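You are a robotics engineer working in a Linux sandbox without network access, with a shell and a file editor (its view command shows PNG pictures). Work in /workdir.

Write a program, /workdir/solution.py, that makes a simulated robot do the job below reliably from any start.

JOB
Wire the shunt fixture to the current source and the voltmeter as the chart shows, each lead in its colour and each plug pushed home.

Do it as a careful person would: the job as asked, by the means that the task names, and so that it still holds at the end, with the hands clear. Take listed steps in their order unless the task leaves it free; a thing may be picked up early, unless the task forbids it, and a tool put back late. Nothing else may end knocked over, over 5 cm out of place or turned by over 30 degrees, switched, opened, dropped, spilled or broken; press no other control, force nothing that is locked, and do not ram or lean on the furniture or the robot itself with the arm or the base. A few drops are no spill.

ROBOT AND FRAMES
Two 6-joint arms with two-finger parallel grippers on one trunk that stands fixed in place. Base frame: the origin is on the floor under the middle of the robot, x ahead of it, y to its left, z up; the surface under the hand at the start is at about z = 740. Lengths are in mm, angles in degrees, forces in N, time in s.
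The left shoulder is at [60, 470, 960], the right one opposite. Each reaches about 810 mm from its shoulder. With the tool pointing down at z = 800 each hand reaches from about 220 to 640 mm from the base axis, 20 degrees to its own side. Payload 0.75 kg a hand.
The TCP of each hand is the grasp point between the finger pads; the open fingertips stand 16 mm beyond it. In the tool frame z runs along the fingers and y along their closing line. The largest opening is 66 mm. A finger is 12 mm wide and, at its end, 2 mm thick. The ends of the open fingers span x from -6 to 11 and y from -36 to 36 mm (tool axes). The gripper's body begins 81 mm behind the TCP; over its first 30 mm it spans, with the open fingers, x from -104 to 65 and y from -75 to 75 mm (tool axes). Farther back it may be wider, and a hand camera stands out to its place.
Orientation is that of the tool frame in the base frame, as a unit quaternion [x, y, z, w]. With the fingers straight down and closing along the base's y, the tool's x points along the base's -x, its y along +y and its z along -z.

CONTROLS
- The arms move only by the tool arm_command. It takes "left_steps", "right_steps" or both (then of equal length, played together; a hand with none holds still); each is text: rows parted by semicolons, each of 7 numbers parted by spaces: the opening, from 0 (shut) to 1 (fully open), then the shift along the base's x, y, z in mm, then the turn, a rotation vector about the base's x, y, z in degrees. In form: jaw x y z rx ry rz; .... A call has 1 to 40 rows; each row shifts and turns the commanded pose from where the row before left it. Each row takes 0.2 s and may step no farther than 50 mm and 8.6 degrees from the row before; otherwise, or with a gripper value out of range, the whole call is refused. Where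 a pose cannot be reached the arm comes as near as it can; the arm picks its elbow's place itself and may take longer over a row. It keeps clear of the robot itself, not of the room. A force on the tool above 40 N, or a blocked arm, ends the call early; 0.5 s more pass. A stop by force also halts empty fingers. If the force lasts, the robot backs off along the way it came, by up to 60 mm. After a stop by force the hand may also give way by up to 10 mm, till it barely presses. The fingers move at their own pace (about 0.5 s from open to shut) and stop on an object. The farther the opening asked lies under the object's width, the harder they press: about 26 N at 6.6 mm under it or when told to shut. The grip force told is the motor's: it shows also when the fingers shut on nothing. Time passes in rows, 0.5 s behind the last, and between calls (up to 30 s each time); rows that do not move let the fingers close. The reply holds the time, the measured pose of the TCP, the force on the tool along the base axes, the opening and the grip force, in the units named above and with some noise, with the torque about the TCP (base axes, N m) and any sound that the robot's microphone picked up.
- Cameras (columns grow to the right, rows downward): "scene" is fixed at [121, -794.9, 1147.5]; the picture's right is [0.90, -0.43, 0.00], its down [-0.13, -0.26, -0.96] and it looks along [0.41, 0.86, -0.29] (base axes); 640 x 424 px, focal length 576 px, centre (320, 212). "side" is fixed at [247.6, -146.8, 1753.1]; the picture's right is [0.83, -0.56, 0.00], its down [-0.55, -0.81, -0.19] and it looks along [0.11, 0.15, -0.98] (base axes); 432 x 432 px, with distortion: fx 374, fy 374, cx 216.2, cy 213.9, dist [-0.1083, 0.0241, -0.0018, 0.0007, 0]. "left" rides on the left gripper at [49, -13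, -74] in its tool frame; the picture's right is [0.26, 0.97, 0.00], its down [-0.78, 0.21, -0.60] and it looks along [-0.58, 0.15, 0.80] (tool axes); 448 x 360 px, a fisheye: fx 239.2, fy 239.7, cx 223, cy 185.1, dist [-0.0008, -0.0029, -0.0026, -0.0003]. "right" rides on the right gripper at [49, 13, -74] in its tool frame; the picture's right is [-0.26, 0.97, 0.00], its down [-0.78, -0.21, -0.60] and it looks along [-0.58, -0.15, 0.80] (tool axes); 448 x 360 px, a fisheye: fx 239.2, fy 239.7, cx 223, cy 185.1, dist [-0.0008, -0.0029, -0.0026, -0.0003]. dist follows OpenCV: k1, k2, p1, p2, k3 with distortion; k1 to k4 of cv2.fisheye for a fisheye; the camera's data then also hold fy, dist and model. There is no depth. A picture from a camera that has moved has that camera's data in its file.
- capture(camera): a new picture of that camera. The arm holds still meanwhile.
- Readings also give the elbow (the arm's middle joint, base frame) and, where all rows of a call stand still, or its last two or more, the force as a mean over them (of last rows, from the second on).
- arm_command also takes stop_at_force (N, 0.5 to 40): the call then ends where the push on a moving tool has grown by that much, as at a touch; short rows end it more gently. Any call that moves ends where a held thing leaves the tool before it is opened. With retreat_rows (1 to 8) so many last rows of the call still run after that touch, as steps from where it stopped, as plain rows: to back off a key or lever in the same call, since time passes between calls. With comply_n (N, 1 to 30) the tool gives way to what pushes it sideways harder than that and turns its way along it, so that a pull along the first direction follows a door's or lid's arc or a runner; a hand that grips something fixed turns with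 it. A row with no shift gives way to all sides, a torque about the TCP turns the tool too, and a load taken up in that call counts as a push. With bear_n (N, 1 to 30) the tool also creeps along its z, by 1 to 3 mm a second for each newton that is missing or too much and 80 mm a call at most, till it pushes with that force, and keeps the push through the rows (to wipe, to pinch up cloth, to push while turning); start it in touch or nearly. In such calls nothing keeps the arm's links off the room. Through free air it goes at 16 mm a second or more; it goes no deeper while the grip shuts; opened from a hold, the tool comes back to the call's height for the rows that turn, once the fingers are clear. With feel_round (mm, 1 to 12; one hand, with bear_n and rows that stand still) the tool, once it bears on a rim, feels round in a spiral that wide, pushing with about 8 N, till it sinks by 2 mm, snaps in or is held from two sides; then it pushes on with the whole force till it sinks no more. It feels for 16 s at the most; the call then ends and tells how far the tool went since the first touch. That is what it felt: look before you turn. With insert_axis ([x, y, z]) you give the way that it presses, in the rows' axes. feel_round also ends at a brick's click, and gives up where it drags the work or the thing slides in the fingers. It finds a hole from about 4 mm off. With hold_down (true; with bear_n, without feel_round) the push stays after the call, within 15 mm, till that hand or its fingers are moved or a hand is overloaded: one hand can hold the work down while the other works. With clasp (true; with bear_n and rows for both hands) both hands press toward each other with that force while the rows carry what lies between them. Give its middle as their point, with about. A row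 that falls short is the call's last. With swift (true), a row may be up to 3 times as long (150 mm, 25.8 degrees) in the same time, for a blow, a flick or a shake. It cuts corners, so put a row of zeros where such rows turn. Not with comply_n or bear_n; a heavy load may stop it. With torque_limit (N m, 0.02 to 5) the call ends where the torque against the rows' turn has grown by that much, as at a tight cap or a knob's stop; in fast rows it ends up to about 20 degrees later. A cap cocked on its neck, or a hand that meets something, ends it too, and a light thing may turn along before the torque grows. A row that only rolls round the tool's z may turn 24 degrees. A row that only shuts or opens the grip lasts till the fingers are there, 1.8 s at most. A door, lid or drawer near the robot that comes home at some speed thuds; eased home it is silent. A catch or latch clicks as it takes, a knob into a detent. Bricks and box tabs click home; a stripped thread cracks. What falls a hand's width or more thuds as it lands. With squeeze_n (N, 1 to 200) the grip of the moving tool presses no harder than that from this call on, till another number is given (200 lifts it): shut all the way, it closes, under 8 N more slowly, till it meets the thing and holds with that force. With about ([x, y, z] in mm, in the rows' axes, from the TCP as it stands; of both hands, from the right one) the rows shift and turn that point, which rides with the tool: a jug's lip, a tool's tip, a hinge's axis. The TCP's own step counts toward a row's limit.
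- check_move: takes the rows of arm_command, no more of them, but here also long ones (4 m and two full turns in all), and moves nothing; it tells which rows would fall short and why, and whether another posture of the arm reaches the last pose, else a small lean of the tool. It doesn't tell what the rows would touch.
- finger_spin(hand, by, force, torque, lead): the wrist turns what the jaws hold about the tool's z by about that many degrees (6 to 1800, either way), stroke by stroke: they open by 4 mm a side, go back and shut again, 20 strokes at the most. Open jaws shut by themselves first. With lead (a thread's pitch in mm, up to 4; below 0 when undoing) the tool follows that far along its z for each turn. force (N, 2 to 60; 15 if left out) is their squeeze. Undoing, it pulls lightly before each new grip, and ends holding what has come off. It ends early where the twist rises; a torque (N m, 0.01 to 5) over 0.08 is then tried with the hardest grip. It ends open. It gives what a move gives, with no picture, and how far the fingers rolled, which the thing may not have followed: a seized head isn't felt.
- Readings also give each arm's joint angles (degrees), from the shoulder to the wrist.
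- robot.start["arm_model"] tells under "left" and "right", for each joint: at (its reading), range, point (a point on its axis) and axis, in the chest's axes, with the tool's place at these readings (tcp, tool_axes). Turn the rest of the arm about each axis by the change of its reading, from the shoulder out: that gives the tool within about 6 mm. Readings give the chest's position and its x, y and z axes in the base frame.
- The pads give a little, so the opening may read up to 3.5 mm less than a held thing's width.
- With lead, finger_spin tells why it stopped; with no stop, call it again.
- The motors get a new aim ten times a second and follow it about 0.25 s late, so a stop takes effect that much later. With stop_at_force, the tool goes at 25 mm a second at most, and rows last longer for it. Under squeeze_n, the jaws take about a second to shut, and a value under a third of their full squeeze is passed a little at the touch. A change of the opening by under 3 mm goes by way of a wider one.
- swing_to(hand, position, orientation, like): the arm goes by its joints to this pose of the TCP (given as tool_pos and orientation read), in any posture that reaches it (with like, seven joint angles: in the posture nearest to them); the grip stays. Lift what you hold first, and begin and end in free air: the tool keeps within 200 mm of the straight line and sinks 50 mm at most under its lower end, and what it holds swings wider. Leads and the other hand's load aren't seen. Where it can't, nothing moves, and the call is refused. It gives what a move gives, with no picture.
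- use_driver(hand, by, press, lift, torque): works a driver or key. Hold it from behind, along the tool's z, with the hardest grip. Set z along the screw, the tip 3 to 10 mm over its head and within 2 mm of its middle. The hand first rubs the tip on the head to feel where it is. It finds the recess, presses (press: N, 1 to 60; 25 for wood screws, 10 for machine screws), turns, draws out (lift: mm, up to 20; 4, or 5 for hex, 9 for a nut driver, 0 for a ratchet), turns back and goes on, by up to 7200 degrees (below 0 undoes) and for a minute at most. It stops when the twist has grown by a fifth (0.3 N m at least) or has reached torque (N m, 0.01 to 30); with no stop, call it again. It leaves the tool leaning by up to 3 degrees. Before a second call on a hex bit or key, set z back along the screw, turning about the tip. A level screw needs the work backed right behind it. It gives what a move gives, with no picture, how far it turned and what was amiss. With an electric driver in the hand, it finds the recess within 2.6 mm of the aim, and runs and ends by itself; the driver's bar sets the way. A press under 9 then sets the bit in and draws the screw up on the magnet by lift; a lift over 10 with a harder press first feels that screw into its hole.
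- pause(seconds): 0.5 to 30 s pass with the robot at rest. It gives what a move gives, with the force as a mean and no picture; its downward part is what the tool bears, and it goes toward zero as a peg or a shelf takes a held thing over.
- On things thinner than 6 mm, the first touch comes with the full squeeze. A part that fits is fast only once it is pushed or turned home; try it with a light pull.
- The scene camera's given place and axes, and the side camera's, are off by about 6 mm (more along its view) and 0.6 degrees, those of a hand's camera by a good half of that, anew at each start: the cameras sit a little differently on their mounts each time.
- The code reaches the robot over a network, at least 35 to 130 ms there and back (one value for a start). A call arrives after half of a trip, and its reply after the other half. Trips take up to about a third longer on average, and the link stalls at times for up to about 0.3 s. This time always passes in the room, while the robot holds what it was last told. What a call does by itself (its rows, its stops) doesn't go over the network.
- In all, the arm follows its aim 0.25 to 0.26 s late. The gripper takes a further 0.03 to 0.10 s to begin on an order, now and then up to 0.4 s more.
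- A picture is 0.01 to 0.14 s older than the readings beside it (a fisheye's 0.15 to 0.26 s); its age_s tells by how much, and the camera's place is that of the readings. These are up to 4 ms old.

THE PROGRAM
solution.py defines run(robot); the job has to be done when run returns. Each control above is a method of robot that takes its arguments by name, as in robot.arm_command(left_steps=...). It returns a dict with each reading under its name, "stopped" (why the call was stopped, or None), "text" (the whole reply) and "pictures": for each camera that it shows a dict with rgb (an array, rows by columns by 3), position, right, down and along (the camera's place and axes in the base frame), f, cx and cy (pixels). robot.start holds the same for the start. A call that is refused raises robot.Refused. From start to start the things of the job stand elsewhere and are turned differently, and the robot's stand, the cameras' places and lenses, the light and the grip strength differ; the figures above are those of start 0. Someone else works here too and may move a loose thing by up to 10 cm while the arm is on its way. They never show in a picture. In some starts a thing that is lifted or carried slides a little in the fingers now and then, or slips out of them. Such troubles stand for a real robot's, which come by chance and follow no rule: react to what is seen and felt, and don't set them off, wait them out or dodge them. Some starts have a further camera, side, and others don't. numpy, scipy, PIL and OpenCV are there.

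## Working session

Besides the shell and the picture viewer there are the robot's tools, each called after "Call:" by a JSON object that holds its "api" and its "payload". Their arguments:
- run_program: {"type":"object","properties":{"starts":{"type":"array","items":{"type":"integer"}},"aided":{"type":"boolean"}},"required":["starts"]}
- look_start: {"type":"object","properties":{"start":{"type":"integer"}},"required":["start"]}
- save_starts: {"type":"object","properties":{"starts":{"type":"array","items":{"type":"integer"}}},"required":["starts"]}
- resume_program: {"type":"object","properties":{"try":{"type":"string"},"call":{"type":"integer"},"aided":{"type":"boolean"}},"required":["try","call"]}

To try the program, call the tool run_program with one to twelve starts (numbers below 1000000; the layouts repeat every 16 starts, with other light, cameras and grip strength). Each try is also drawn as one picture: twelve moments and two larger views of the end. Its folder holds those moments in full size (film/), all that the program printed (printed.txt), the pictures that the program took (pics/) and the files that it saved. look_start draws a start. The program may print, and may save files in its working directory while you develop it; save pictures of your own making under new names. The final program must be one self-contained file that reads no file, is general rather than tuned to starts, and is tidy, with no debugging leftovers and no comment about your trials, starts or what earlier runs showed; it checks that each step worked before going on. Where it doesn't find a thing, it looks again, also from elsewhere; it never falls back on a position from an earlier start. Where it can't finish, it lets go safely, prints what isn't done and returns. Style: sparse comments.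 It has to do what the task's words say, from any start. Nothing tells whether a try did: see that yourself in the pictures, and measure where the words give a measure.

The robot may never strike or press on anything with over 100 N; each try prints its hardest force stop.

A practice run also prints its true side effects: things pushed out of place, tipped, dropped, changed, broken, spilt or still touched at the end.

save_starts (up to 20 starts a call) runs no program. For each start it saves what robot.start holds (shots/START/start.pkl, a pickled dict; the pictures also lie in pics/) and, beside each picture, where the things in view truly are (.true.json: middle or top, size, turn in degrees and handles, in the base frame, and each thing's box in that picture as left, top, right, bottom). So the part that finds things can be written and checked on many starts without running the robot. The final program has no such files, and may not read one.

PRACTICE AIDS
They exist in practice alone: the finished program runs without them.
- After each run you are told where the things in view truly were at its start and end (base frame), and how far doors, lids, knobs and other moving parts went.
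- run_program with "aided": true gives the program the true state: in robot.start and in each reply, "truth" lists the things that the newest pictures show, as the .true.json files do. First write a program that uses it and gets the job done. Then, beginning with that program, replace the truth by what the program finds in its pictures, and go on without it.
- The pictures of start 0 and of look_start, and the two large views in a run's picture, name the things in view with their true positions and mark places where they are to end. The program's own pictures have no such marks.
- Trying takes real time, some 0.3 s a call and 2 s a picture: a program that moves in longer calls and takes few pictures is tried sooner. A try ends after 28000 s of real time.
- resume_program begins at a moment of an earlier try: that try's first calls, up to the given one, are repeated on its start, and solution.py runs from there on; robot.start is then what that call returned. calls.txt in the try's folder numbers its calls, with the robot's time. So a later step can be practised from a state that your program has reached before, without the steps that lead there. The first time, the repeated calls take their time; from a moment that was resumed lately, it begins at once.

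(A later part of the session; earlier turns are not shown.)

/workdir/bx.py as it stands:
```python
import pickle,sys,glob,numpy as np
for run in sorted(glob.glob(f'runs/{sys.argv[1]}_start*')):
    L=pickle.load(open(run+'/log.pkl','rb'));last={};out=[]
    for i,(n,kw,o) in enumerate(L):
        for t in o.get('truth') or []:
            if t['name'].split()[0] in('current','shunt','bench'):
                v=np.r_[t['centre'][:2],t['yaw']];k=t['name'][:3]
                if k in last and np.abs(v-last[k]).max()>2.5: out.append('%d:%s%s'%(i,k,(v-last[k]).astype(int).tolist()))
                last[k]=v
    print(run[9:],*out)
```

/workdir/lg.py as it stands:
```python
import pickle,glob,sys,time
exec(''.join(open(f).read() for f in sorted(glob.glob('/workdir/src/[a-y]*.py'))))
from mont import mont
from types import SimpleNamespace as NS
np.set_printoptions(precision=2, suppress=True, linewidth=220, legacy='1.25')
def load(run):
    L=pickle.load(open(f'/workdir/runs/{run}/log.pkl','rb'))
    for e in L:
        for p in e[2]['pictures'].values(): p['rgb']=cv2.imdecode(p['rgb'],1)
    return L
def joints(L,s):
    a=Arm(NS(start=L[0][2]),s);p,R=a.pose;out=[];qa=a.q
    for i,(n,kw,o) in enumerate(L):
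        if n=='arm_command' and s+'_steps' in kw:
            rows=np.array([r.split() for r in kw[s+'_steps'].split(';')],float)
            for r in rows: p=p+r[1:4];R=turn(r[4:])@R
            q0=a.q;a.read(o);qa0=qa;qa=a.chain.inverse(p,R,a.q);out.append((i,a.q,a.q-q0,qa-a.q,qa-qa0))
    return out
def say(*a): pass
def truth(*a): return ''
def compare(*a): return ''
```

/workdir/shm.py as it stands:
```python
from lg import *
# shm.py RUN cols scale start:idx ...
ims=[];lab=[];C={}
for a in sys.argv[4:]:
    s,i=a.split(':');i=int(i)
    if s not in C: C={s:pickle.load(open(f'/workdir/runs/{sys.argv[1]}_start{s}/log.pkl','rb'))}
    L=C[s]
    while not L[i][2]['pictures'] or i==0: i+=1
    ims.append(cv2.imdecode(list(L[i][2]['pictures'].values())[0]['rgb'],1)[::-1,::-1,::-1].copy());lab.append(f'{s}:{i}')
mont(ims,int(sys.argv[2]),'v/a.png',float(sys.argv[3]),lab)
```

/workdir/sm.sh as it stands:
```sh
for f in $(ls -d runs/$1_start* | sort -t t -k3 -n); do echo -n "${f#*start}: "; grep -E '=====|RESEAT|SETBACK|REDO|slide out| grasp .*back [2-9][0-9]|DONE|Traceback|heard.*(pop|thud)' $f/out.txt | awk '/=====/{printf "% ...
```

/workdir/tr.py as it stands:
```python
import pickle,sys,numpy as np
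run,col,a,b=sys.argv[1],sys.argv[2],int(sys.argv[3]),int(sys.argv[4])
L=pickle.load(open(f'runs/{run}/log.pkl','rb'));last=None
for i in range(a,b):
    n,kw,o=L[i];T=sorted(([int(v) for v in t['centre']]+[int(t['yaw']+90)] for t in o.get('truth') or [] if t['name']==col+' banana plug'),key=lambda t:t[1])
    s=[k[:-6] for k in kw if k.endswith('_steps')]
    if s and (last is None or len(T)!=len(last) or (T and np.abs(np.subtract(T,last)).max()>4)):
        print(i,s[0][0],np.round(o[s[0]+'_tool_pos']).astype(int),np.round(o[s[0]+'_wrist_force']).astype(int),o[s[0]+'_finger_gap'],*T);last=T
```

Call:
{"api": "run_program", "payload": {"starts": [9,22,23,20,21,39,25,38,18,26], "aided": true}}

```text
start 9: the program ran to its end; ended at 2179 s after 1012 calls; force stops 0; side effects: none; picture: runs/014_start9/film.png
truly, at the start (base frame, mm): red patch lead middle [288.0, -112.0, 743.0]; red banana plug middle [396.0, -65.0, 746.0], turned -79.0 degrees; red banana plug middle [406.0, -113.0, 746.0], turned -79.0 degrees; black patch lead middle [250.0, 174.0, 743.0]; black banana plug middle [366.0, 155.0, 746.0], turned -111.0 degrees; black banana plug middle [349.0, 110.0, 746.0], turned -111.0 degrees; yellow patch lead middle [312.0, -228.0, 743.0]; yellow banana plug middle [418.0, -177.0, 746.0], turned -76.0 degrees; yellow banana plug middle [429.0, -224.0, 746.0], turned -76.0 degrees; blue patch lead middle [319.0, 63.0, 743.0]; blue banana plug middle [435.0, 86.0, 746.0], turned -91.0 degrees; blue banana plug middle [434.0, 38.0, 746.0], turned -91.0 degrees; bench voltmeter middle [553.0, -165.0, 787.0], turned -90.0 degrees; brass thumb nut middle [365.0, 287.0, 750.0], turned -90.0 degrees; brass thumb nut middle [420.0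, 287.0, 750.0], turned -90.0 degrees; current source middle [553.0, 145.0, 787.0], turned -90.0 degrees
truly, at the end (base frame, mm): red patch lead middle [370.0, 80.0, 760.0]; red banana plug middle [484.0, 107.0, 776.0], turned -90.0 degrees; red banana plug middle [484.0, 47.0, 776.0], turned -90.0 degrees; black patch lead middle [383.0, 38.0, 757.0]; black banana plug middle [483.0, 145.0, 776.0], turned -90.0 degrees; black banana plug middle [484.0, -67.0, 776.0], turned -90.0 degrees; yellow patch lead middle [374.0, -57.0, 759.0]; yellow banana plug middle [484.0, 9.0, 776.0], turned -90.0 degrees; yellow banana plug middle [484.0, -127.0, 776.0], turned -90.0 degrees; blue patch lead middle [416.0, -22.0, 766.0]; blue banana plug middle [474.0, 161.0, 754.0], turned -34.0 degrees; blue banana plug middle [484.0, -164.0, 776.0], turned -91.0 degrees; brass thumb nut middle [365.0, 287.0, 750.0], turned -90.0 degrees; steel pillar middle [380.0, 340.0, 752.0], turned -90.0 degrees; brass thumb nut middle [420.0, 287.0, 750.0], turned -90.0 degrees; steel pillar middle [430.0, 340.0, 752.0], turned -90.0 degrees
Trying again: the black plug cannot be brought to MINUS in this grasp
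Trying again: no plug is in sight and within reach
Trying again: no plug is in sight and within reach
Trying again: no plug is in sight and within reach
Trying again: no plug is in sight and within reach
Trying again: no plug is in sight and within reach
Trying again: no plug is in sight and within reach
Trying again: no plug is in sight and within reach
Trying again: no plug is in sight and within reach
Trying again: no plug is in sight and within reach
Trying again: no plug is in sight and within reach
Trying again: no plug is in sight and within reach
Trying again: no plug is in sight and within reach
Trying again: no plug is in sight and within reach
Trying again: no plug is in sight and within reach
Trying again: no plug is in sight and within reach
Trying again: no plug is in sight and within reach
Trying again: no plug is in sight and within reach
Not done: the blue plug in C

start 22: the program ran to its end; ended at 1518 s after 678 calls; force stops 0; side effects: none; picture: runs/014_start22/film.png
truly, at the start (base frame, mm): red patch lead middle [261.0, -40.0, 743.0]; red banana plug middle [375.0, -11.0, 746.0], turned -88.0 degrees; red banana plug middle [377.0, -59.0, 746.0], turned -88.0 degrees; black patch lead middle [225.0, 128.0, 742.0]; black banana plug middle [341.0, 146.0, 746.0], turned -93.0 degrees; black banana plug middle [339.0, 99.0, 746.0], turned -93.0 degrees; yellow patch lead middle [291.0, -146.0, 743.0]; yellow banana plug middle [405.0, -175.0, 746.0], turned -116.0 degrees; yellow banana plug middle [384.0, -218.0, 746.0], turned -116.0 degrees; blue patch lead middle [313.0, 65.0, 743.0]; blue banana plug middle [429.0, 90.0, 746.0], turned -91.0 degrees; blue banana plug middle [428.0, 42.0, 746.0], turned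 -91.0 degrees; bench voltmeter middle [553.0, -165.0, 787.0], turned -90.0 degrees; shunt fixture middle [553.0, -10.0, 797.0], turned -90.0 degrees; brass thumb nut middle [365.0, 287.0, 750.0], turned -90.0 degrees; current source middle [553.0, 145.0, 787.0], turned -90.0 degrees
truly, at the end (base frame, mm): red patch lead middle [444.0, 138.0, 754.0]; red banana plug middle [484.0, 107.0, 776.0], turned -90.0 degrees; red banana plug middle [484.0, 47.0, 776.0], turned -90.0 degrees; black patch lead middle [383.0, 38.0, 758.0]; black banana plug middle [484.0, 145.0, 776.0], turned -90.0 degrees; black banana plug middle [484.0, -67.0, 776.0], turned -91.0 degrees; yellow patch lead middle [373.0, -57.0, 759.0]; yellow banana plug middle [484.0, 9.0, 776.0], turned -90.0 degrees; yellow banana plug middle [484.0, -127.0, 776.0], turned -90.0 degrees; blue patch lead middle [399.0, -25.0, 755.0]; blue banana plug middle [444.0, 163.0, 749.0], turned -16.0 degrees; blue banana plug middle [484.0, -164.0, 776.0], turned -91.0 degrees; brass thumb nut middle [365.0, 287.0, 750.0], turned -90.0 degrees; steel pillar middle [380.0, 340.0, 752.0], turned -90.0 degrees; brass thumb nut middle [420.0, 287.0, 750.0], turned -90.0 degrees; steel pillar middle [430.0, 340.0, 752.0], turned -90.0 degrees
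Trying again: no plug is in sight and within reach
Trying again: no plug is in sight and within reach
Trying again: no plug is in sight and within reach
Trying again: no plug is in sight and within reach
Trying again: no plug is in sight and within reach
Trying again: no plug is in sight and within reach
Trying again: no plug is in sight and within reach
Trying again: no plug is in sight and within reach
Trying again: no plug is in sight and within reach
Trying again: the fingers cannot get at the blue plug
Trying again: no plug is in sight and within reach
Trying again: no plug is in sight and within reach
Trying again: the fingers did not close on the lead alone
Trying again: the fingers did not close on the lead alone
Trying again: the fingers did not close on the lead alone
Trying again: the fingers did not close on the lead alone
Trying again: the fingers did not close on the lead alone
Trying again: the fingers cannot get at the blue plug
Not done: the blue plug in C

start 23: the program ran to its end; ended at 1296 s after 642 calls; force stops 0; side effects: none; picture: runs/014_start23/film.png
truly, at the start (base frame, mm): red patch lead middle [324.0, -110.0, 743.0]; red banana plug middle [434.0, -69.0, 746.0], turned -81.0 degrees; red banana plug middle [442.0, -116.0, 746.0], turned -81.0 degrees; black patch lead middle [270.0, 154.0, 743.0]; black banana plug middle [377.0, 202.0, 746.0], turned -78.0 degrees; black banana plug middle [387.0, 155.0, 746.0], turned -78.0 degrees; yellow patch lead middle [363.0, -211.0, 743.0]; yellow banana plug middle [467.0, -156.0, 746.0], turned -74.0 degrees; yellow banana plug middle [480.0, -202.0, 746.0], turned -74.0 degrees; blue patch lead middle [302.0, 42.0, 743.0]; blue banana plug middle [419.0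, 30.0, 746.0], turned -108.0 degrees; blue banana plug middle [404.0, -16.0, 746.0], turned -108.0 degrees; current source middle [537.0, 150.0, 787.0], turned -87.0 degrees; brass thumb nut middle [365.0, 287.0, 750.0], turned -90.0 degrees; brass thumb nut middle [420.0, 287.0, 750.0], turned -90.0 degrees; shunt fixture middle [553.0, -10.0, 797.0], turned -90.0 degrees
truly, at the end (base frame, mm): red patch lead middle [371.0, 64.0, 758.0]; red banana plug middle [471.0, 108.0, 776.0], turned -87.0 degrees; red banana plug middle [484.0, 47.0, 776.0], turned -91.0 degrees; black patch lead middle [387.0, 48.0, 756.0]; black banana plug middle [468.0, 146.0, 776.0], turned -86.0 degrees; black banana plug middle [484.0, -66.0, 776.0], turned -91.0 degrees; yellow patch lead middle [418.0, -34.0, 762.0]; yellow banana plug middle [484.0, 9.0, 776.0], turned -90.0 degrees; yellow banana plug middle [516.0, -132.0, 776.0], turned -90.0 degrees; blue patch lead middle [409.0, -63.0, 758.0]; blue banana plug middle [484.0, -29.0, 776.0], turned -91.0 degrees; blue banana plug middle [515.0, -170.0, 776.0], turned -90.0 degrees; brass thumb nut middle [365.0, 287.0, 750.0], turned -90.0 degrees; steel pillar middle [380.0, 340.0, 752.0], turned -90.0 degrees; brass thumb nut middle [420.0, 287.0, 750.0], turned -90.0 degrees; steel pillar middle [430.0, 340.0, 752.0], turned -90.0 degrees
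Trying again: the red lead is caught on the way
All eight plugs are home.

start 20: the program ran to its end; ended at 1195 s after 577 calls; force stops 0; side effects: none; picture: runs/014_start20/film.png
truly, at the start (base frame, mm): red patch lead middle [332.0, -68.0, 744.0]; red banana plug middle [448.0, -90.0, 746.0], turned -115.0 degrees; red banana plug middle [430.0, -131.0, 746.0], turned -113.0 degrees; black patch lead middle [314.0, 103.0, 743.0]; black banana plug middle [429.0, 126.0, 746.0], turned -91.0 degrees; black banana plug middle [428.0, 78.0, 746.0], turned -91.0 degrees; yellow patch lead middle [287.0, -204.0, 743.0]; yellow banana plug middle [404.0, -214.0, 746.0], turned -107.0 degrees; yellow banana plug middle [391.0, -260.0, 746.0], turned -107.0 degrees; blue patch lead middle [281.0, -70.0, 743.0]; blue banana plug middle [369.0, 8.0, 747.0], turned -62.0 degrees; blue banana plug middle [397.0, -38.0, 746.0], turned -64.0 degrees; current source middle [540.0, 97.0, 787.0], turned -88.0 degrees; brass thumb nut middle [365.0, 237.0, 750.0], turned -90.0 degrees; brass thumb nut middle [420.0, 237.0, 750.0], turned -90.0 degrees; brass thumb nut middle [475.0, 237.0, 750.0], turned -90.0 degrees
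truly, at the end (base frame, mm): red patch lead middle [370.0, 2.0, 755.0]; red banana plug middle [473.0, 57.0, 776.0], turned -88.0 degrees; red banana plug middle [483.0, -3.0, 776.0], turned -90.0 degrees; black patch lead middle [376.0, -15.0, 760.0]; black banana plug middle [471.0, 95.0, 776.0], turned -88.0 degrees; black banana plug middle [483.0, -117.0, 776.0], turned -91.0 degrees; yellow patch lead middle [373.0, -112.0, 760.0]; yellow banana plug middle [484.0, -41.0, 776.0], turned -90.0 degrees; yellow banana plug middle [483.0, -177.0, 776.0], turned -90.0 degrees; blue patch lead middle [376.0, -133.0, 759.0]; blue banana plug middle [483.0, -79.0, 776.0], turned -90.0 degrees; blue banana plug middle [483.0, -215.0, 776.0], turned -90.0 degrees; brass thumb nut middle [365.0, 237.0, 750.0], turned -90.0 degrees; steel pillar middle [380.0, 290.0, 752.0], turned -90.0 degrees; red test board middle [310.0, 360.0, 748.0], turned -94.0 degrees; white retaining cap middle [250.0, 389.0, 748.0], turned -90.0 degrees
All eight plugs are home.

start 21: the program ran to its end; ended at 1145 s after 556 calls; force stops 0; side effects: none; picture: runs/014_start21/film.png
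truly, at the start (base frame, mm): red patch lead middle [273.0, -87.0, 743.0]; red banana plug middle [375.0, -29.0, 746.0], turned -72.0 degrees; red banana plug middle [390.0, -74.0, 746.0], turned -72.0 degrees; black patch lead middle [316.0, 132.0, 743.0]; black banana plug middle [428.0, 169.0, 746.0], turned -83.0 degrees; black banana plug middle [433.0, 121.0, 746.0], turned -83.0 degrees; yellow patch lead middle [278.0, -164.0, 743.0]; yellow banana plug middle [391.0, -132.0, 746.0], turned -86.0 degrees; yellow banana plug middle [394.0, -180.0, 746.0], turned -86.0 degrees; blue patch lead middle [331.0, 21.0, 743.0]; blue banana plug middle [439.0, 70.0, 746.0], turned -78.0 degrees; blue banana plug middle [449.0, 23.0, 746.0], turned -78.0 degrees; bench voltmeter middle [553.0, -165.0, 787.0], turned -90.0 degrees; shunt fixture middle [553.0, -10.0, 797.0], turned -90.0 degrees; brass thumb nut middle [365.0, 287.0, 750.0], turned -90.0 degrees; current source middle [548.0, 148.0, 787.0], turned -88.0 degrees
truly, at the end (base frame, mm): red patch lead middle [368.0, 76.0, 757.0]; red banana plug middle [479.0, 107.0, 776.0], turned -88.0 degrees; red banana plug middle [484.0, 47.0, 776.0], turned -90.0 degrees; black patch lead middle [379.0, 36.0, 758.0]; black banana plug middle [478.0, 145.0, 776.0], turned -87.0 degrees; black banana plug middle [483.0, -67.0, 776.0], turned -90.0 degrees; yellow patch lead middle [374.0, -65.0, 760.0]; yellow banana plug middle [484.0, 9.0, 776.0], turned -90.0 degrees; yellow banana plug middle [484.0, -127.0, 776.0], turned -90.0 degrees; blue patch lead middle [376.0, -81.0, 758.0]; blue banana plug middle [484.0, -29.0, 776.0], turned -90.0 degrees; blue banana plug middle [484.0, -165.0, 776.0],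 turned -91.0 degrees; brass thumb nut middle [365.0, 287.0, 750.0], turned -90.0 degrees; steel pillar middle [380.0, 340.0, 752.0], turned -90.0 degrees; brass thumb nut middle [420.0, 287.0, 750.0], turned -90.0 degrees; steel pillar middle [430.0, 340.0, 752.0], turned -90.0 degrees
Trying again: the red plug cannot be brought to A in this grasp
All eight plugs are home.

start 39: the program ran to its end; ended at 1747 s after 785 calls; force stops 0; side effects: none; picture: runs/014_start39/film.png
truly, at the start (base frame, mm): red patch lead middle [324.0, -110.0, 743.0]; red banana plug middle [434.0, -69.0, 746.0], turned -81.0 degrees; red banana plug middle [442.0, -116.0, 746.0], turned -81.0 degrees; black patch lead middle [270.0, 154.0, 743.0]; black banana plug middle [377.0, 202.0, 746.0], turned -78.0 degrees; black banana plug middle [387.0, 155.0, 746.0], turned -78.0 degrees; yellow patch lead middle [363.0, -211.0, 743.0]; yellow banana plug middle [467.0, -156.0, 746.0], turned -74.0 degrees; yellow banana plug middle [480.0, -202.0, 746.0], turned -74.0 degrees; blue patch lead middle [302.0, 42.0, 743.0]; blue banana plug middle [419.0, 30.0, 746.0], turned -108.0 degrees; blue banana plug middle [404.0, -16.0, 746.0], turned -108.0 degrees; brass thumb nut middle [365.0, 287.0, 750.0], turned -90.0 degrees; current source middle [537.0, 150.0, 787.0], turned -87.0 degrees; brass thumb nut middle [420.0, 287.0, 750.0], turned -90.0 degrees; steel pillar middle [380.0, 340.0, 752.0], turned -90.0 degrees
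truly, at the end (base frame, mm): red patch lead middle [379.0, 36.0, 757.0]; red banana plug middle [471.0, 108.0, 776.0], turned -86.0 degrees; red banana plug middle [483.0, 47.0, 776.0], turned -90.0 degrees; black patch lead middle [376.0, 35.0, 758.0]; black banana plug middle [468.0, 146.0, 776.0], turned -87.0 degrees; black banana plug middle [483.0, -67.0, 776.0], turned -91.0 degrees; yellow patch lead middle [399.0, -97.0, 752.0]; yellow banana plug middle [362.0, -165.0, 748.0], turned 138.0 degrees; yellow banana plug middle [516.0, -133.0, 776.0], turned -90.0 degrees; blue patch lead middle [398.0, -80.0, 756.0]; blue banana plug middle [484.0, -29.0, 776.0], turned -90.0 degrees; blue banana plug middle [516.0, -171.0, 776.0], turned -90.0 degrees; brass thumb nut middle [365.0, 287.0, 750.0], turned -90.0 degrees; steel pillar middle [380.0, 340.0, 752.0], turned -90.0 degrees; brass thumb nut middle [420.0, 287.0, 750.0], turned -90.0 degrees; steel pillar middle [430.0, 340.0, 752.0], turned -90.0 degrees
Trying again: something lies in the way of the fingers
Trying again: something lies in the way of the fingers
Trying again: the yellow plug is out of reach
Trying again: the yellow plug is out of reach
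Trying again: the yellow plug cannot be made out in the hand
Trying again: no plug is in sight and within reach
Trying again: no plug is in sight and within reach
Trying again: no plug is in sight and within reach
Trying again: no plug is in sight and within reach
Trying again: no plug is in sight and within reach
Trying again: no plug is in sight and within reach
Trying again: no plug is in sight and within reach
Trying again: no plug is in sight and within reach
Trying again: no plug is in sight and within reach
Trying again: no plug is in sight and within reach
Trying again: no plug is in sight and within reach
Trying again: no plug is in sight and within reach
Trying again: no plug is in sight and within reach
Not done: the yellow plug in B

start 25: the program ran to its end; ended at 1601 s after 741 calls; force stops 0; side effects: none; picture: runs/014_start25/film.png
truly, at the start (base frame, mm): red patch lead middle [288.0, -112.0, 743.0]; red banana plug middle [396.0, -65.0, 746.0], turned -79.0 degrees; red banana plug middle [406.0, -113.0, 746.0], turned -79.0 degrees; black patch lead middle [250.0, 174.0, 743.0]; black banana plug middle [366.0, 155.0, 746.0], turned -111.0 degrees; black banana plug middle [349.0, 110.0, 746.0], turned -111.0 degrees; yellow patch lead middle [312.0, -228.0, 743.0]; yellow banana plug middle [418.0, -177.0, 746.0], turned -76.0 degrees; yellow banana plug middle [429.0, -224.0, 746.0], turned -76.0 degrees; blue patch lead middle [319.0, 63.0, 743.0]; blue banana plug middle [435.0, 86.0, 746.0], turned -91.0 degrees; blue banana plug middle [434.0, 38.0, 746.0], turned -91.0 degrees; bench voltmeter middle [553.0, -165.0, 787.0], turned -90.0 degrees; brass thumb nut middle [365.0, 287.0, 750.0], turned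 -90.0 degrees; shunt fixture middle [553.0, -10.0, 797.0], turned -90.0 degrees; brass thumb nut middle [420.0, 287.0, 750.0], turned -90.0 degrees
truly, at the end (base frame, mm): red patch lead middle [370.0, 77.0, 760.0]; red banana plug middle [484.0, 107.0, 776.0], turned -90.0 degrees; red banana plug middle [483.0, 47.0, 776.0], turned -90.0 degrees; black patch lead middle [382.0, 38.0, 757.0]; black banana plug middle [483.0, 145.0, 776.0], turned -90.0 degrees; black banana plug middle [483.0, -67.0, 776.0], turned -91.0 degrees; yellow patch lead middle [373.0, -55.0, 759.0]; yellow banana plug middle [484.0, 9.0, 776.0], turned -90.0 degrees; yellow banana plug middle [483.0, -127.0, 776.0], turned -91.0 degrees; blue patch lead middle [380.0, -91.0, 754.0]; blue banana plug middle [484.0, -29.0, 776.0], turned -90.0 degrees; blue banana plug middle [484.0, -165.0, 776.0], turned -90.0 degrees; brass thumb nut middle [365.0, 287.0, 750.0], turned -90.0 degrees; steel pillar middle [380.0, 340.0, 752.0], turned -90.0 degrees; brass thumb nut middle [420.0, 287.0, 750.0], turned -90.0 degrees; red test board middle [310.0, 410.0, 748.0], turned -94.0 degrees
Trying again: the black plug cannot be brought to D in this grasp
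Trying again: something lies in the way of the fingers
Trying again: the fingers did not close on the lead alone
Trying again: the fingers did not close on the lead alone
All eight plugs are home.

start 38: the program ran to its end; ended at 2193 s after 968 calls; force stops 0; side effects: none; picture: runs/014_start38/film.png
truly, at the start (base frame, mm): red patch lead middle [261.0, -40.0, 743.0]; red banana plug middle [375.0, -11.0, 746.0], turned -88.0 degrees; red banana plug middle [377.0, -59.0, 746.0], turned -88.0 degrees; black patch lead middle [225.0, 128.0, 742.0]; black banana plug middle [341.0, 146.0, 746.0], turned -93.0 degrees; black banana plug middle [339.0, 99.0, 746.0], turned -93.0 degrees; yellow patch lead middle [291.0, -146.0, 743.0]; yellow banana plug middle [405.0, -175.0, 746.0], turned -116.0 degrees; yellow banana plug middle [384.0, -218.0, 746.0], turned -116.0 degrees; blue patch lead middle [313.0, 65.0, 743.0]; blue banana plug middle [429.0, 90.0, 746.0], turned -91.0 degrees; blue banana plug middle [428.0, 42.0, 746.0], turned -91.0 degrees; bench voltmeter middle [553.0, -165.0, 787.0], turned -90.0 degrees; shunt fixture middle [553.0, -10.0, 797.0], turned -90.0 degrees; brass thumb nut middle [365.0, 287.0, 750.0], turned -90.0 degrees; current source middle [553.0, 145.0, 787.0], turned -90.0 degrees
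truly, at the end (base frame, mm): red patch lead middle [374.0, 72.0, 759.0]; red banana plug middle [484.0, 107.0, 776.0], turned -90.0 degrees; red banana plug middle [483.0, 47.0, 776.0], turned -90.0 degrees; black patch lead middle [383.0, 36.0, 761.0]; black banana plug middle [484.0, 145.0, 776.0], turned -90.0 degrees; black banana plug middle [484.0, -67.0, 776.0], turned -90.0 degrees; yellow patch lead middle [374.0, -57.0, 760.0]; yellow banana plug middle [484.0, 9.0, 776.0], turned -90.0 degrees; yellow banana plug middle [484.0, -127.0, 776.0], turned -90.0 degrees; blue patch lead middle [420.0, -33.0, 764.0]; blue banana plug middle [488.0, 141.0, 750.0], turned -15.0 degrees; blue banana plug middle [483.0, -165.0, 776.0], turned -91.0 degrees; brass thumb nut middle [365.0, 287.0, 750.0], turned -90.0 degrees; steel pillar middle [380.0, 340.0, 752.0], turned -90.0 degrees; brass thumb nut middle [420.0, 287.0, 750.0], turned -90.0 degrees; steel pillar middle [430.0, 340.0, 752.0], turned -90.0 degrees
Trying again: no plug is in sight and within reach
Trying again: no plug is in sight and within reach
Trying again: no plug is in sight and within reach
Trying again: no plug is in sight and within reach
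Trying again: no plug is in sight and within reach
Trying again: no plug is in sight and within reach
Trying again: no plug is in sight and within reach
Trying again: no plug is in sight and within reach
Trying again: no plug is in sight and within reach
Trying again: no plug is in sight and within reach
Trying again: no plug is in sight and within reach
Trying again: no plug is in sight and within reach
Trying again: no plug is in sight and within reach
Trying again: no plug is in sight and within reach
Trying again: no plug is in sight and within reach
Trying again: no plug is in sight and within reach
Trying again: no plug is in sight and within reach
Trying again: no plug is in sight and within reach
Not done: the blue plug in C

start 18: the program ran to its end; ended at 1433 s after 650 calls; force stops 0; side effects: none; picture: runs/014_start18/film.png
truly, at the start (base frame, mm): red patch lead middle [286.0, -66.0, 743.0]; red banana plug middle [403.0, -57.0, 746.0], turned -97.0 degrees; red banana plug middle [397.0, -104.0, 746.0], turned -97.0 degrees; black patch lead middle [318.0, 150.0, 743.0]; black banana plug middle [422.0, 210.0, 746.0], turned -67.0 degrees; black banana plug middle [432.0, 165.0, 746.0], turned -70.0 degrees; yellow patch lead middle [269.0, -153.0, 743.0]; yellow banana plug middle [385.0, -170.0, 746.0], turned -110.0 degrees; yellow banana plug middle [368.0, -215.0, 746.0], turned -110.0 degrees; blue patch lead middle [300.0, 63.0, 745.0]; blue banana plug middle [421.0, 71.0, 746.0], turned 97.0 degrees; blue banana plug middle [403.0, 43.0, 747.0], turned 70.0 degrees; brass thumb nut middle [365.0, 287.0, 750.0], turned -90.0 degrees; brass thumb nut middle [420.0, 287.0, 750.0], turned -90.0 degrees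; current source middle [553.0, 145.0, 787.0], turned -90.0 degrees; brass thumb nut middle [475.0, 287.0, 750.0], turned -90.0 degrees
truly, at the end (base frame, mm): red patch lead middle [376.0, 63.0, 754.0]; red banana plug middle [483.0, 107.0, 776.0], turned -90.0 degrees; red banana plug middle [485.0, 48.0, 776.0], turned -91.0 degrees; black patch lead middle [407.0, 52.0, 764.0]; black banana plug middle [484.0, 145.0, 776.0], turned -90.0 degrees; black banana plug middle [484.0, -65.0, 776.0], turned -91.0 degrees; yellow patch lead middle [376.0, -33.0, 757.0]; yellow banana plug middle [485.0, 10.0, 775.0], turned -91.0 degrees; yellow banana plug middle [476.0, -126.0, 776.0], turned -93.0 degrees; blue patch lead middle [425.0, -36.0, 763.0]; blue banana plug middle [484.0, -28.0, 776.0], turned 89.0 degrees; blue banana plug middle [474.0, -164.0, 776.0], turned 86.0 degrees; brass thumb nut middle [365.0, 287.0, 750.0], turned -90.0 degrees; steel pillar middle [380.0, 340.0, 752.0], turned -90.0 degrees; brass thumb nut middle [420.0, 287.0, 750.0], turned -90.0 degrees; steel pillar middle [430.0, 340.0, 752.0], turned -90.0 degrees
Trying again: the red lead is caught on the way
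All eight plugs are home.

start 26: the program ran to its end; ended at 1262 s after 595 calls; force stops 0; side effects: none; picture: runs/014_start26/film.png
truly, at the start (base frame, mm): red patch lead middle [315.0, -49.0, 743.0]; red banana plug middle [431.0, -22.0, 746.0], turned -82.0 degrees; red banana plug middle [430.0, -69.0, 746.0], turned -93.0 degrees; black patch lead middle [289.0, 221.0, 743.0]; black banana plug middle [396.0, 172.0, 746.0], turned -126.0 degrees; black banana plug middle [368.0, 133.0, 746.0], turned -126.0 degrees; yellow patch lead middle [315.0, -125.0, 744.0]; yellow banana plug middle [428.0, -162.0, 746.0], turned -114.0 degrees; yellow banana plug middle [403.0, -199.0, 746.0], turned -118.0 degrees; blue patch lead middle [279.0, 2.0, 744.0]; blue banana plug middle [380.0, 64.0, 746.0], turned -69.0 degrees; blue banana plug middle [395.0, 19.0, 746.0], turned -74.0 degrees; current source middle [534.0, 150.0, 787.0], turned -88.0 degrees; brass thumb nut middle [365.0, 287.0, 750.0], turned -90.0 degrees; brass thumb nut middle [420.0, 287.0, 750.0], turned -90.0 degrees; brass thumb nut middle [475.0, 287.0, 750.0], turned -90.0 degrees
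truly, at the end (base frame, mm): red patch lead middle [360.0, 26.0, 755.0]; red banana plug middle [467.0, 110.0, 776.0], turned -88.0 degrees; red banana plug middle [469.0, -53.0, 748.0], turned -101.0 degrees; black patch lead middle [375.0, 31.0, 757.0]; black banana plug middle [465.0, 147.0, 776.0], turned -87.0 degrees; black banana plug middle [483.0, -67.0, 776.0], turned -90.0 degrees; yellow patch lead middle [374.0, -67.0, 759.0]; yellow banana plug middle [484.0, 9.0, 776.0], turned -90.0 degrees; yellow banana plug middle [483.0, -127.0, 776.0], turned -90.0 degrees; blue patch lead middle [375.0, -85.0, 758.0]; blue banana plug middle [484.0, -29.0, 776.0], turned -90.0 degrees; blue banana plug middle [484.0, -165.0, 776.0], turned -90.0 degrees; brass thumb nut middle [365.0, 287.0, 750.0], turned -90.0 degrees; steel pillar middle [380.0, 340.0, 752.0], turned -90.0 degrees; brass thumb nut middle [420.0, 287.0, 750.0], turned -90.0 degrees; steel pillar middle [430.0, 340.0, 752.0], turned -90.0 degrees
Trying again: no plug is in sight and within reach
Trying again: no plug is in sight and within reach
Trying again: no plug is in sight and within reach
Trying again: no plug is in sight and within reach
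Trying again: no plug is in sight and within reach
Trying again: no plug is in sight and within reach
Trying again: no plug is in sight and within reach
Trying again: no plug is in sight and within reach
Trying again: no plug is in sight and within reach
Trying again: no plug is in sight and within reach
Trying again: no plug is in sight and within reach
Trying again: no plug is in sight and within reach
Trying again: no plug is in sight and within reach
Trying again: no plug is in sight and within reach
Trying again: no plug is in sight and within reach
Trying again: no plug is in sight and within reach
Trying again: no plug is in sight and within reach
Trying again: no plug is in sight and within reach
Not done: the red plug in A
```

```bash
cd /workdir; bash sm.sh 014 | sed 's/\(\[[0-9]* SETBACK\] \)\{4,\}/[SETBACKS...] /' ; python3 bx.py 014; for s in 9 22 38 26 39; do echo "== $s"; grep -E ' plan |TRAPPED|SNAG' runs/014_start$s/out.txt | awk 'NF>2' | cut -c1-130 | head -11; done
```

```text
9: 48:D(lr) 128:COM(lr) 205:MINUS(ll) [221 SETBACK] 243:MINUS(ll) 290:PLUS(ll) 361:A(rr) 429:B(rr) 498:VOLTS(rr) [SETBACKS...] 
18: 48:PLUS(ll) 97:B(rr) 148:COM(rr) 219:D(lr) 324:C(ll) 393:MINUS(ll) 459:A(rr) [tug36] [514 SETBACK] 534:A(rr) 583:VOLTS(rr) [648 DONE] 
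20: 62:COM(rr) 130:PLUS(rl) 223:A(rr) 279:C(rr) 328:D(lr) 407:MINUS(ll) 454:B(rr) 506:VOLTS(rr) [574 DONE] 
21: 46:D(lr) 125:PLUS(ll) 173:COM(lr) 255:C(ll) 308:MINUS(ll) 354:A(ll) [371 SETBACK] 393:A(ll) 439:B(rr) 490:VOLTS(rr) [554 DONE] 
22: 47:COM(rr) 97:A(ll) 162:D(rr) 234:PLUS(ll) 281:MINUS(ll) 329:B(rr) 378:VOLTS(rr) [SETBACKS...] 507:C(ll) [513 SETBACK] [522 SETBACK] [531 SETBACK] 540:C(ll) [tug66] [559 SETBACK] 571:C(ll) [tug51] [585 SETBACK] 598:C(ll) [tug61] [610 SETBACK] 622:C(ll) [tug61] [634 SETBACK] 646:C(ll) [tug76] [659 SETBACK] 671:C(ll) [675 SETBACK] 
23: 46:PLUS(rl) 124:D(lr) 208:VOLTS(rr) 259:COM(rr) 310:C(ll) [352 RESEAT] 385:MINUS(ll) 432:B(rr) [tug36] 519:A(rr) [546 SETBACK] 568:A(rr) [640 DONE] 
25: 49:D(lr) [100 SETBACK] 119:PLUS(ll) 167:D(rr) 212:COM(lr) 307:C(rr) [320 SETBACK] 352:C(ll) 419:MINUS(ll) [453 REDO] 501:B(rr) 550:A(rr) [tug51] [564 SETBACK] 576:A(rr) [tug41] [592 SETBACK] 604:VOLTS(rr) 649:A(rr) [tug46] [738 DONE] 
26: 48:D(lr) 131:B(rr) 183:VOLTS(rr) 231:COM(rr) 281:PLUS(ll) 328:C(rr) 393:MINUS(ll) [SETBACKS...] 
38: 47:COM(rr) 97:A(ll) 164:D(rr) 235:MINUS(ll) 301:PLUS(ll) 365:B(rr) 433:VOLTS(rr) [SETBACKS...] 
39: 48:PLUS(rl) 127:D(lr) 212:COM(rr) 283:C(rr) 349:A(rr) [362 SETBACK] 393:A(rr) 450:MINUS(ll) 494:VOLTS(rr) 545:B(rr) [tug51] [560 SETBACK] 572:B(rr) [tug76] [608 SETBACK] 617:B(rr) [621 SETBACK] 630:B(rr) [SETBACKS...] 
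start18
start20
start21
start22
start23
start25
start26
start38
start39
start9
== 9
48 plan D(lr 1.1) B(rr 0.2) COM(rr 0.8) C(ll 0.5) MINUS(ll 0.1) PLUS(ll 6.0) A(rr 1.6) VOLTS(rr 0.1)
128 plan COM(lr 1.5) C(ll 0.8) MINUS(ll 0.1) PLUS(ll 6.1) A(rr 1.5) B(rr 3.5) VOLTS(rr 0.1)
205 plan MINUS(ll 0.1) PLUS(ll 5.0) C(rr 0.3) A(rr 1.5) B(rr 3.4) VOLTS(rr 0.1)
243 plan MINUS(ll 0.2) PLUS(ll 5.2) C(rr 0.2) A(rr 1.5) B(rr 3.4) VOLTS(rr 0.1)
290 plan PLUS(ll 5.6) C(rr 0.2) A(rr 1.5) B(rr 3.4) VOLTS(rr 0.1)
361 plan A(rr 5.7) B(rr 2.9) VOLTS(rr 0.1)
429 plan B(rr 0.2) VOLTS(rr 0.1)
498 plan VOLTS(rr 0.1)
== 22
47 plan COM(rr 0.4) A(ll 3.9) C(ll 0.8) D(rr 1.1) PLUS(ll 2.7) MINUS(ll 1.1) B(rr 3.8) VOLTS(rr 0.2)
97 plan A(ll 2.8) D(rr 1.1) PLUS(ll 2.6) C(rr 2.8) MINUS(ll 1.1) B(rr 3.9) VOLTS(rr 0.2)
162 plan D(rr 4.8) PLUS(ll 2.7) MINUS(ll 1.1) B(rr 3.9) VOLTS(rr 0.2)
234 plan PLUS(ll 3.7) MINUS(ll 1.2) B(rr 3.9) VOLTS(rr 0.2)
281 plan MINUS(ll 1.0) B(rr 2.7) VOLTS(rr 0.1)
329 plan B(rr 2.9) VOLTS(rr 0.1)
378 plan VOLTS(rr 0.1)
507 plan C(ll 16.6)
540 plan C(ll 17.4)
571 plan C(ll 12.0)
598 plan C(ll 22.9)
== 38
47 plan COM(rr 0.4) A(ll 3.9) C(ll 0.8) D(rr 1.0) PLUS(ll 2.8) MINUS(ll 1.1) B(rr 3.7) VOLTS(rr 0.2)
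97 plan A(ll 2.8) D(rr 1.0) PLUS(ll 2.4) C(rr 2.8) MINUS(ll 1.1) B(rr 3.8) VOLTS(rr 0.2)
164 plan D(rr 5.1) PLUS(ll 0.4) MINUS(ll 1.1) B(rr 0.2) VOLTS(rr 0.1)
235 plan MINUS(ll 0.1) PLUS(ll 0.6) B(rr 0.2) VOLTS(rr 0.1)
301 plan PLUS(ll 0.6) B(rr 0.2) VOLTS(rr 0.1)
365 plan B(rr 0.2) VOLTS(rr 0.1)
433 plan VOLTS(rr 0.1)
== 26
48 plan D(lr 1.1) B(rr 0.5) VOLTS(rr 0.1) COM(rr 4.0) PLUS(ll 1.2) C(rr 1.3) MINUS(ll 0.1)
131 plan B(rr 0.5) VOLTS(rr 0.1) COM(rr 3.7) MINUS(ll 0.1) PLUS(ll 1.0) C(rr 2.3)
183 plan VOLTS(rr 0.1) COM(rr 3.7) MINUS(ll 0.1) PLUS(ll 1.1) C(rr 2.6)
231 plan COM(rr 3.7) MINUS(ll 0.1) PLUS(ll 1.3) C(rr 1.8)
281 plan PLUS(ll 6.9) C(rr 2.3) MINUS(ll 3.5)
328 plan C(rr 1.7) MINUS(ll 4.6)
393 plan MINUS(ll 3.4)
== 39
48 plan PLUS(rl 1.1) D(lr 1.5) C(rr 4.4) A(rr 1.6) B(rr 0.4) VOLTS(rr 0.1) COM(rr 3.2) MINUS(ll 0.1)
127 plan D(lr 1.5) B(rr 0.4) VOLTS(rr 0.1) COM(rr 3.4) C(rr 1.8) MINUS(ll 0.1) A(rr 4.2)
212 plan COM(rr 0.1) C(rr 0.2) A(rr 3.4) MINUS(ll 1.2) VOLTS(rr 3.6) B(rr 4.2)
283 plan C(rr 0.2) MINUS(ll 2.8) A(rr 3.5) VOLTS(rr 3.6) B(rr 4.9)
349 plan A(rr 3.4) MINUS(ll 3.1) VOLTS(rr 3.6) B(rr 4.7)
393 plan A(rr 4.1) MINUS(ll 3.2) VOLTS(rr 3.6) B(rr 5.7)
450 plan MINUS(ll 0.1) VOLTS(rr 3.5) B(rr 5.9)
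494 plan VOLTS(rr 3.5) B(rr 5.9)
545 plan B(rr 8.7)
572 plan B(rr 15.5)
617 plan B(rr 5.5)
```

```bash
cd /workdir; python3 tr.py 014_start22 blue 40 240 | cut -c1-150 | head -24; echo; python3 tr.py 014_start9 blue 120 365 | cut -c1-150 | head -30; echo; python3 tr.py 014_start26 red 40 400 | cut -c1-150 | head -30; grep -E " loose " runs/014_start26/out.txt | head -7 | cut -c1-330
```

```text
40 r [ 319 -166  920] [-1 -2  1] 65.8 [428, 42, 746, -1] [429, 90, 746, -1]
61 r [404  36 761] [ 9 16 -5] 11.1 [408, 42, 747, -1] [429, 90, 746, -1]
62 r [385  37 766] [ 9 15 -6] 11.1 [389, 43, 752, -2] [428, 90, 746, 0]
63 r [385  39 816] [ 1  1 -7] 11.1 [389, 44, 802, -2] [427, 91, 746, 0]
65 r [383  16 818] [ 7 14 -4] 11.1 [387, 22, 803, -1] [427, 91, 746, 0]
66 r [385  -7 816] [ 7 12 -5] 11.1 [389, -2, 802, -1] [427, 91, 746, 0]
67 r [382 -30 818] [ 6 12 -4] 11.1 [386, -25, 803, -1] [427, 91, 746, 1]
68 r [383 -52 818] [ 6 11 -5] 11.1 [387, -47, 803, -1] [426, 89, 746, 11]
69 r [382 -77 816] [ 6  9 -4] 11.1 [386, -72, 802, -1] [424, 88, 746, 18]
70 r [ 380 -100  817] [ 6  9 -4] 11.1 [385, -96, 803, -1] [422, 86, 746, 24]
71 r [ 380 -122  817] [ 6  8 -4] 11.1 [385, -118, 803, 0] [420, 84, 746, 30]
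72 r [ 380 -144  817] [ 6  7 -5] 11.1 [385, -140, 803, 0] [416, 79, 746, 37]
73 r [ 378 -168  817] [ 6  6 -5] 11.1 [383, -165, 803, 0] [410, 71, 746, 41]
75 r [ 436 -171  785] [-6 -5  2] 11.1 [440, -167, 771, 0] [409, 68, 746, 42]
77 r [ 452 -168  790] [-6 -6  2] 11.1 [457, -163, 776, 0] [409, 68, 746, 43]
79 r [ 460 -170  790] [-7 -6  2] 11.1 [465, -165, 775, 0] [409, 68, 746, 43]
81 r [ 468 -169  789] [-9 -6  2] 11.1 [474, -165, 775, 0] [409, 68, 746, 44]
83 r [ 477 -169  789] [-11  -4   2] 11.1 [482, -165, 775, -1] [409, 67, 746, 46]
112 l [327 -71 816] [ 0 -1 -6] 11.1 [484, -165, 775, -1] [404, 55, 749, 45]
114 l [335 -50 817] [  6 -15  -3] 11.1 [484, -165, 775, -1] [415, 69, 749, 39]
115 l [346 -28 818] [  6 -14  -4] 11.1 [484, -165, 776, -1] [430, 86, 749, 33]
117 l [363  16 817] [  6 -12  -4] 11.1 [484, -165, 776, -1] [436, 99, 750, 21]
118 l [375  39 818] [  7 -11  -5] 11.1 [484, -165, 776, -1] [444, 114, 750, 16]
120 l [431  39 788] [-7 10  2] 11.1 [484, -165, 776, -1] [469, 134, 750, 52]

120 r [ 322 -152  939] [ 6  7 -4] 65.7 [459, 45, 746, 28] [444, 88, 746, 21]
142 l [438  41 760] [ 10 -14  -5] 10.9 [444, 37, 750, 29] [446, 88, 746, 29]
143 l [420  30 762] [  9 -12  -6] 10.9 [426, 25, 752, 29] [444, 86, 746, 36]
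144 l [419  27 810] [ 1 -2 -5] 10.9 [426, 23, 801, 29] [444, 86, 746, 37]
146 l [415  27 811] [ 10 -15  -4] 10.9 [421, 23, 801, 28] [444, 86, 746, 37]
147 l [414   5 810] [-9 14  1] 10.9 [421, 0, 801, 15] [444, 86, 746, 37]
148 l [412 -19 811] [-1  3  2] 10.9 [418, -25, 801, 1] [445, 85, 746, 39]
149 l [410 -15 781] [0 2 3] 10.9 [416, -22, 771, 1] [445, 85, 746, 40]
150 l [412 -20 768] [-7 13  2] 10.9 [417, -26, 759, 1] [445, 85, 746, 40]
151 l [410 -17 756] [ 4 -8  8] 10.9 [415, -24, 746, 0] [437, 77, 746, 33]
153 l [410 -16 756] [ 6 -9  3] 20.1 [417, -24, 746, 6] [437, 77, 746, 33]
171 r [388 -13 767] [ 8 11 -6] 11.1 [399, -24, 752, 6] [435, 75, 746, 32]
172 r [367 -17 768] [ 6 11 -5] 11.1 [379, -28, 754, 6] [430, 70, 746, 29]
173 r [367 -16 818] [ 2  2 -6] 11.1 [378, -26, 803, 6] [426, 66, 746, 20]
175 r [367 -38 818] [ 6 11 -4] 11.1 [378, -49, 803, 5] [426, 66, 746, 20]
176 r [368 -61 819] [ 4 10 -5] 11.1 [380, -72, 804, 4] [426, 66, 746, 20]
177 r [370 -84 818] [ 6  9 -5] 11.1 [381, -95, 804, 3] [426, 66, 746, 21]
178 r [ 370 -107  818] [ 6  8 -4] 11.1 [381, -118, 804, 2] [426, 65, 746, 25]
179 r [ 372 -130  819] [ 6  8 -4] 11.1 [383, -141, 804, 1] [425, 64, 746, 30]
180 r [ 372 -153  818] [ 6  8 -4] 11.1 [383, -164, 804, 0] [425, 63, 746, 34]
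182 r [ 431 -154  787] [-6 -5  2] 11.1 [441, -164, 773, 0] [424, 62, 746, 36]
184 r [ 447 -156  789] [-5 -6  2] 11.1 [457, -166, 775, 0] [424, 62, 746, 37]
186 r [ 457 -155  789] [-7 -6  2] 11.1 [466, -165, 775, 0] [425, 62, 746, 41]
188 r [ 464 -156  789] [-8 -6  2] 11.1 [473, -165, 775, 0] [425, 61, 746, 45]
189 r [ 469 -156  789] [-12  -7   2] 11.1 [478, -165, 775, 0] [425, 61, 746, 47]
191 r [ 475 -156  790] [-20  -9   4] 11.1 [484, -165, 775, 0] [425, 60, 746, 49]
218 l [330  41 761] [-6 12  3] 11.1 [484, -165, 776, -1] [425, 59, 746, 54]
307 l [353 -66 814] [ 1 -1 -6] 11.2 [484, -165, 776, 0] [424, 50, 747, 54]
309 l [354 -44 816] [  6 -16  -5] 11.2 [484, -165, 776, 0] [434, 60, 746, 50]
310 l [357 -20 816] [  7 -14  -2] 11.2 [484, -165, 776, 0] [443, 70, 746, 36]

40 r [ 327 -166  938] [ 4  8 -2] 66.3 [430, -69, 746, -3] [431, -22, 746, 8]
258 r [ 438 -171  783] [-7 -6  2] 11.1 [441, -68, 746, 17] [442, -20, 746, 13]
260 r [ 455 -170  786] [-8 -8  1] 11.1 [450, -65, 746, 21] [447, -19, 746, 14]
262 r [ 465 -168  787] [0 0 2] 11.1 [456, -64, 746, 23] [450, -18, 746, 15]
265 r [ 476 -169  787] [-13  -6   2] 11.1 [463, -61, 746, 25] [454, -17, 746, 17]
294 l [429 -15 761] [ 12 -16  -5] 11.3 [467, -60, 746, 26] [440, -20, 749, 17]
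295 l [405 -24 763] [  9 -17  -6] 11.3 [465, -60, 746, 24] [416, -30, 752, 17]
296 l [405 -27 812] [ 0  1 -5] 11.3 [465, -61, 746, 24] [417, -32, 801, 17]
298 l [390 -26 813] [  9 -16  -3] 11.3 [465, -61, 746, 24] [402, -31, 802, 17]
299 l [382  -4 813] [  7 -14  -3] 11.3 [465, -61, 746, 24] [394, -9, 802, 15]
300 l [378  21 813] [  6 -11  -4] 11.3 [470, -58, 746, 30] [390, 15, 802, 12]
301 l [373  43 814] [  5 -10  -4] 11.3 [474, -55, 746, 30] [385, 36, 803, 9]
302 l [365  67 814] [  6 -10  -4] 11.3 [474, -55, 746, 31] [377, 60, 802, 7]
303 l [360  92 814] [ 5 -9 -3] 11.3 [474, -55, 746, 33] [373, 84, 802, 4]
304 l [353 116 814] [ 6 -8 -4] 11.3 [475, -55, 746, 34] [366, 108, 802, 2]
306 l [409 118 785] [-5  6  2] 10.5 [474, -54, 746, 30] [422, 110, 772, 1]
308 l [426 116 788] [-7  7  2] 10.5 [474, -54, 746, 30] [439, 108, 775, 1]
310 l [435 117 789] [-6  7  2] 10.5 [474, -54, 746, 30] [447, 109, 776, 2]
312 l [443 117 789] [-10   9   4] 10.5 [474, -53, 746, 30] [456, 110, 776, 2]
313 l [448 117 789] [-8  3  4] 10.7 [474, -53, 746, 30] [461, 110, 776, 2]
315 l [454 116 789] [-20  10   3] 10.7 [470, -51, 746, -18] [467, 110, 776, 2]
343 r [350   3 807] [ 0  1 -6] 11.1 [471, -51, 750, -3] [467, 110, 776, 2]
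48 loose red(435,-13,5 q0.94) red(432,-61,-3 q0.87) red-extra(343,-323,176 q0.15 FALSE) blu(382,71,20 q0.95) blu(398,27,15 q0.94) yel(407,-190,-28 q0.94) yel(432,-153,-24 q0.89) bla(396,182,-34 q0.71) bla(368,143,-35 q0.70) bla-extra(350,-308,-178 q0.18 FALSE) bla-extra(400,-313,-10 q0.08 FALSE) bla-extra(324,-327,74 q0.05 FALSE
131 loose red(435,-61,-5 q0.93) red(436,-14,5 q0.90) blu(383,71,20 q0.96) blu(399,26,14 q0.95) yel(432,-153,-23 q0.94) yel(408,-190,-28 q0.93) bla(385,154,58 q0.83) bla-extra(349,-309,-180 q0.27 FALSE) bla-extra(323,-326,74 q0.05 FALSE)
183 loose red(435,-14,3 q0.93) red(434,-60,-8 q0.85) red-extra(344,-323,178 q0.08 FALSE) blu(398,26,14 q1.00) blu(382,71,20 q0.98) yel(400,-178,-54 q0.94) yel-extra(434,-2,-175 q0.43 FALSE) bla(385,153,58 q0.82) bla-extra(349,-309,-179 q0.18 FALSE) bla-extra(422,-316,-10 q0.07 FALSE)
231 loose red(432,-62,-0 q0.96) red(433,-15,8 q0.92) red-extra(342,-322,178 q0.16 FALSE) red-extra(328,-333,69 q0.07 FALSE) blu(397,26,19 q0.99) blu(382,71,20 q0.94) bla(387,154,60 q0.84) bla-extra(345,-310,-177 q0.19 FALSE) bla-extra(433,-317,-11 q0.15 FALSE)
281 loose red(458,-8,17 q0.92) red(471,-52,21 q0.76) blu(370,50,53 q0.86) bla(348,49,79 q0.75) bla-extra(350,-308,-179 q0.13 FALSE) bla-extra(381,-311,-6 q0.09 FALSE) bla-extra(432,-317,-10 q0.06 FALSE)
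328 loose red(472,-40,-19 q0.72) red-extra(343,-322,177 q0.11 FALSE) blu(369,54,62 q0.93) bla(337,43,69 q0.76) bla-extra(349,-308,-179 q0.12 FALSE) bla-extra(426,-315,-10 q0.10 FALSE)
393 loose red(469,-45,-8 q0.49) red-extra(342,-317,179 q0.11 FALSE) red-extra(328,-332,69 q0.07 FALSE) bla(334,48,80 q0.85) bla-extra(459,-47,158 q0.38 FALSE) bla-extra(314,-47,75 q0.35 FALSE) bla-extra(343,-307,-178 q0.21 FALSE) bla-extra(422,-314,-2 q0.16 FALSE) bla-extra(323,-325,75 q0.14 FALSE) bla-extra(474,-320,-10 q0.06 F
```

```bash
cd /workdir; python3 shm.py 014 4 0.9 22:88 22:99 22:112 22:118 22:140 22:156 22:158 22:160
```

```text
(no output)
```

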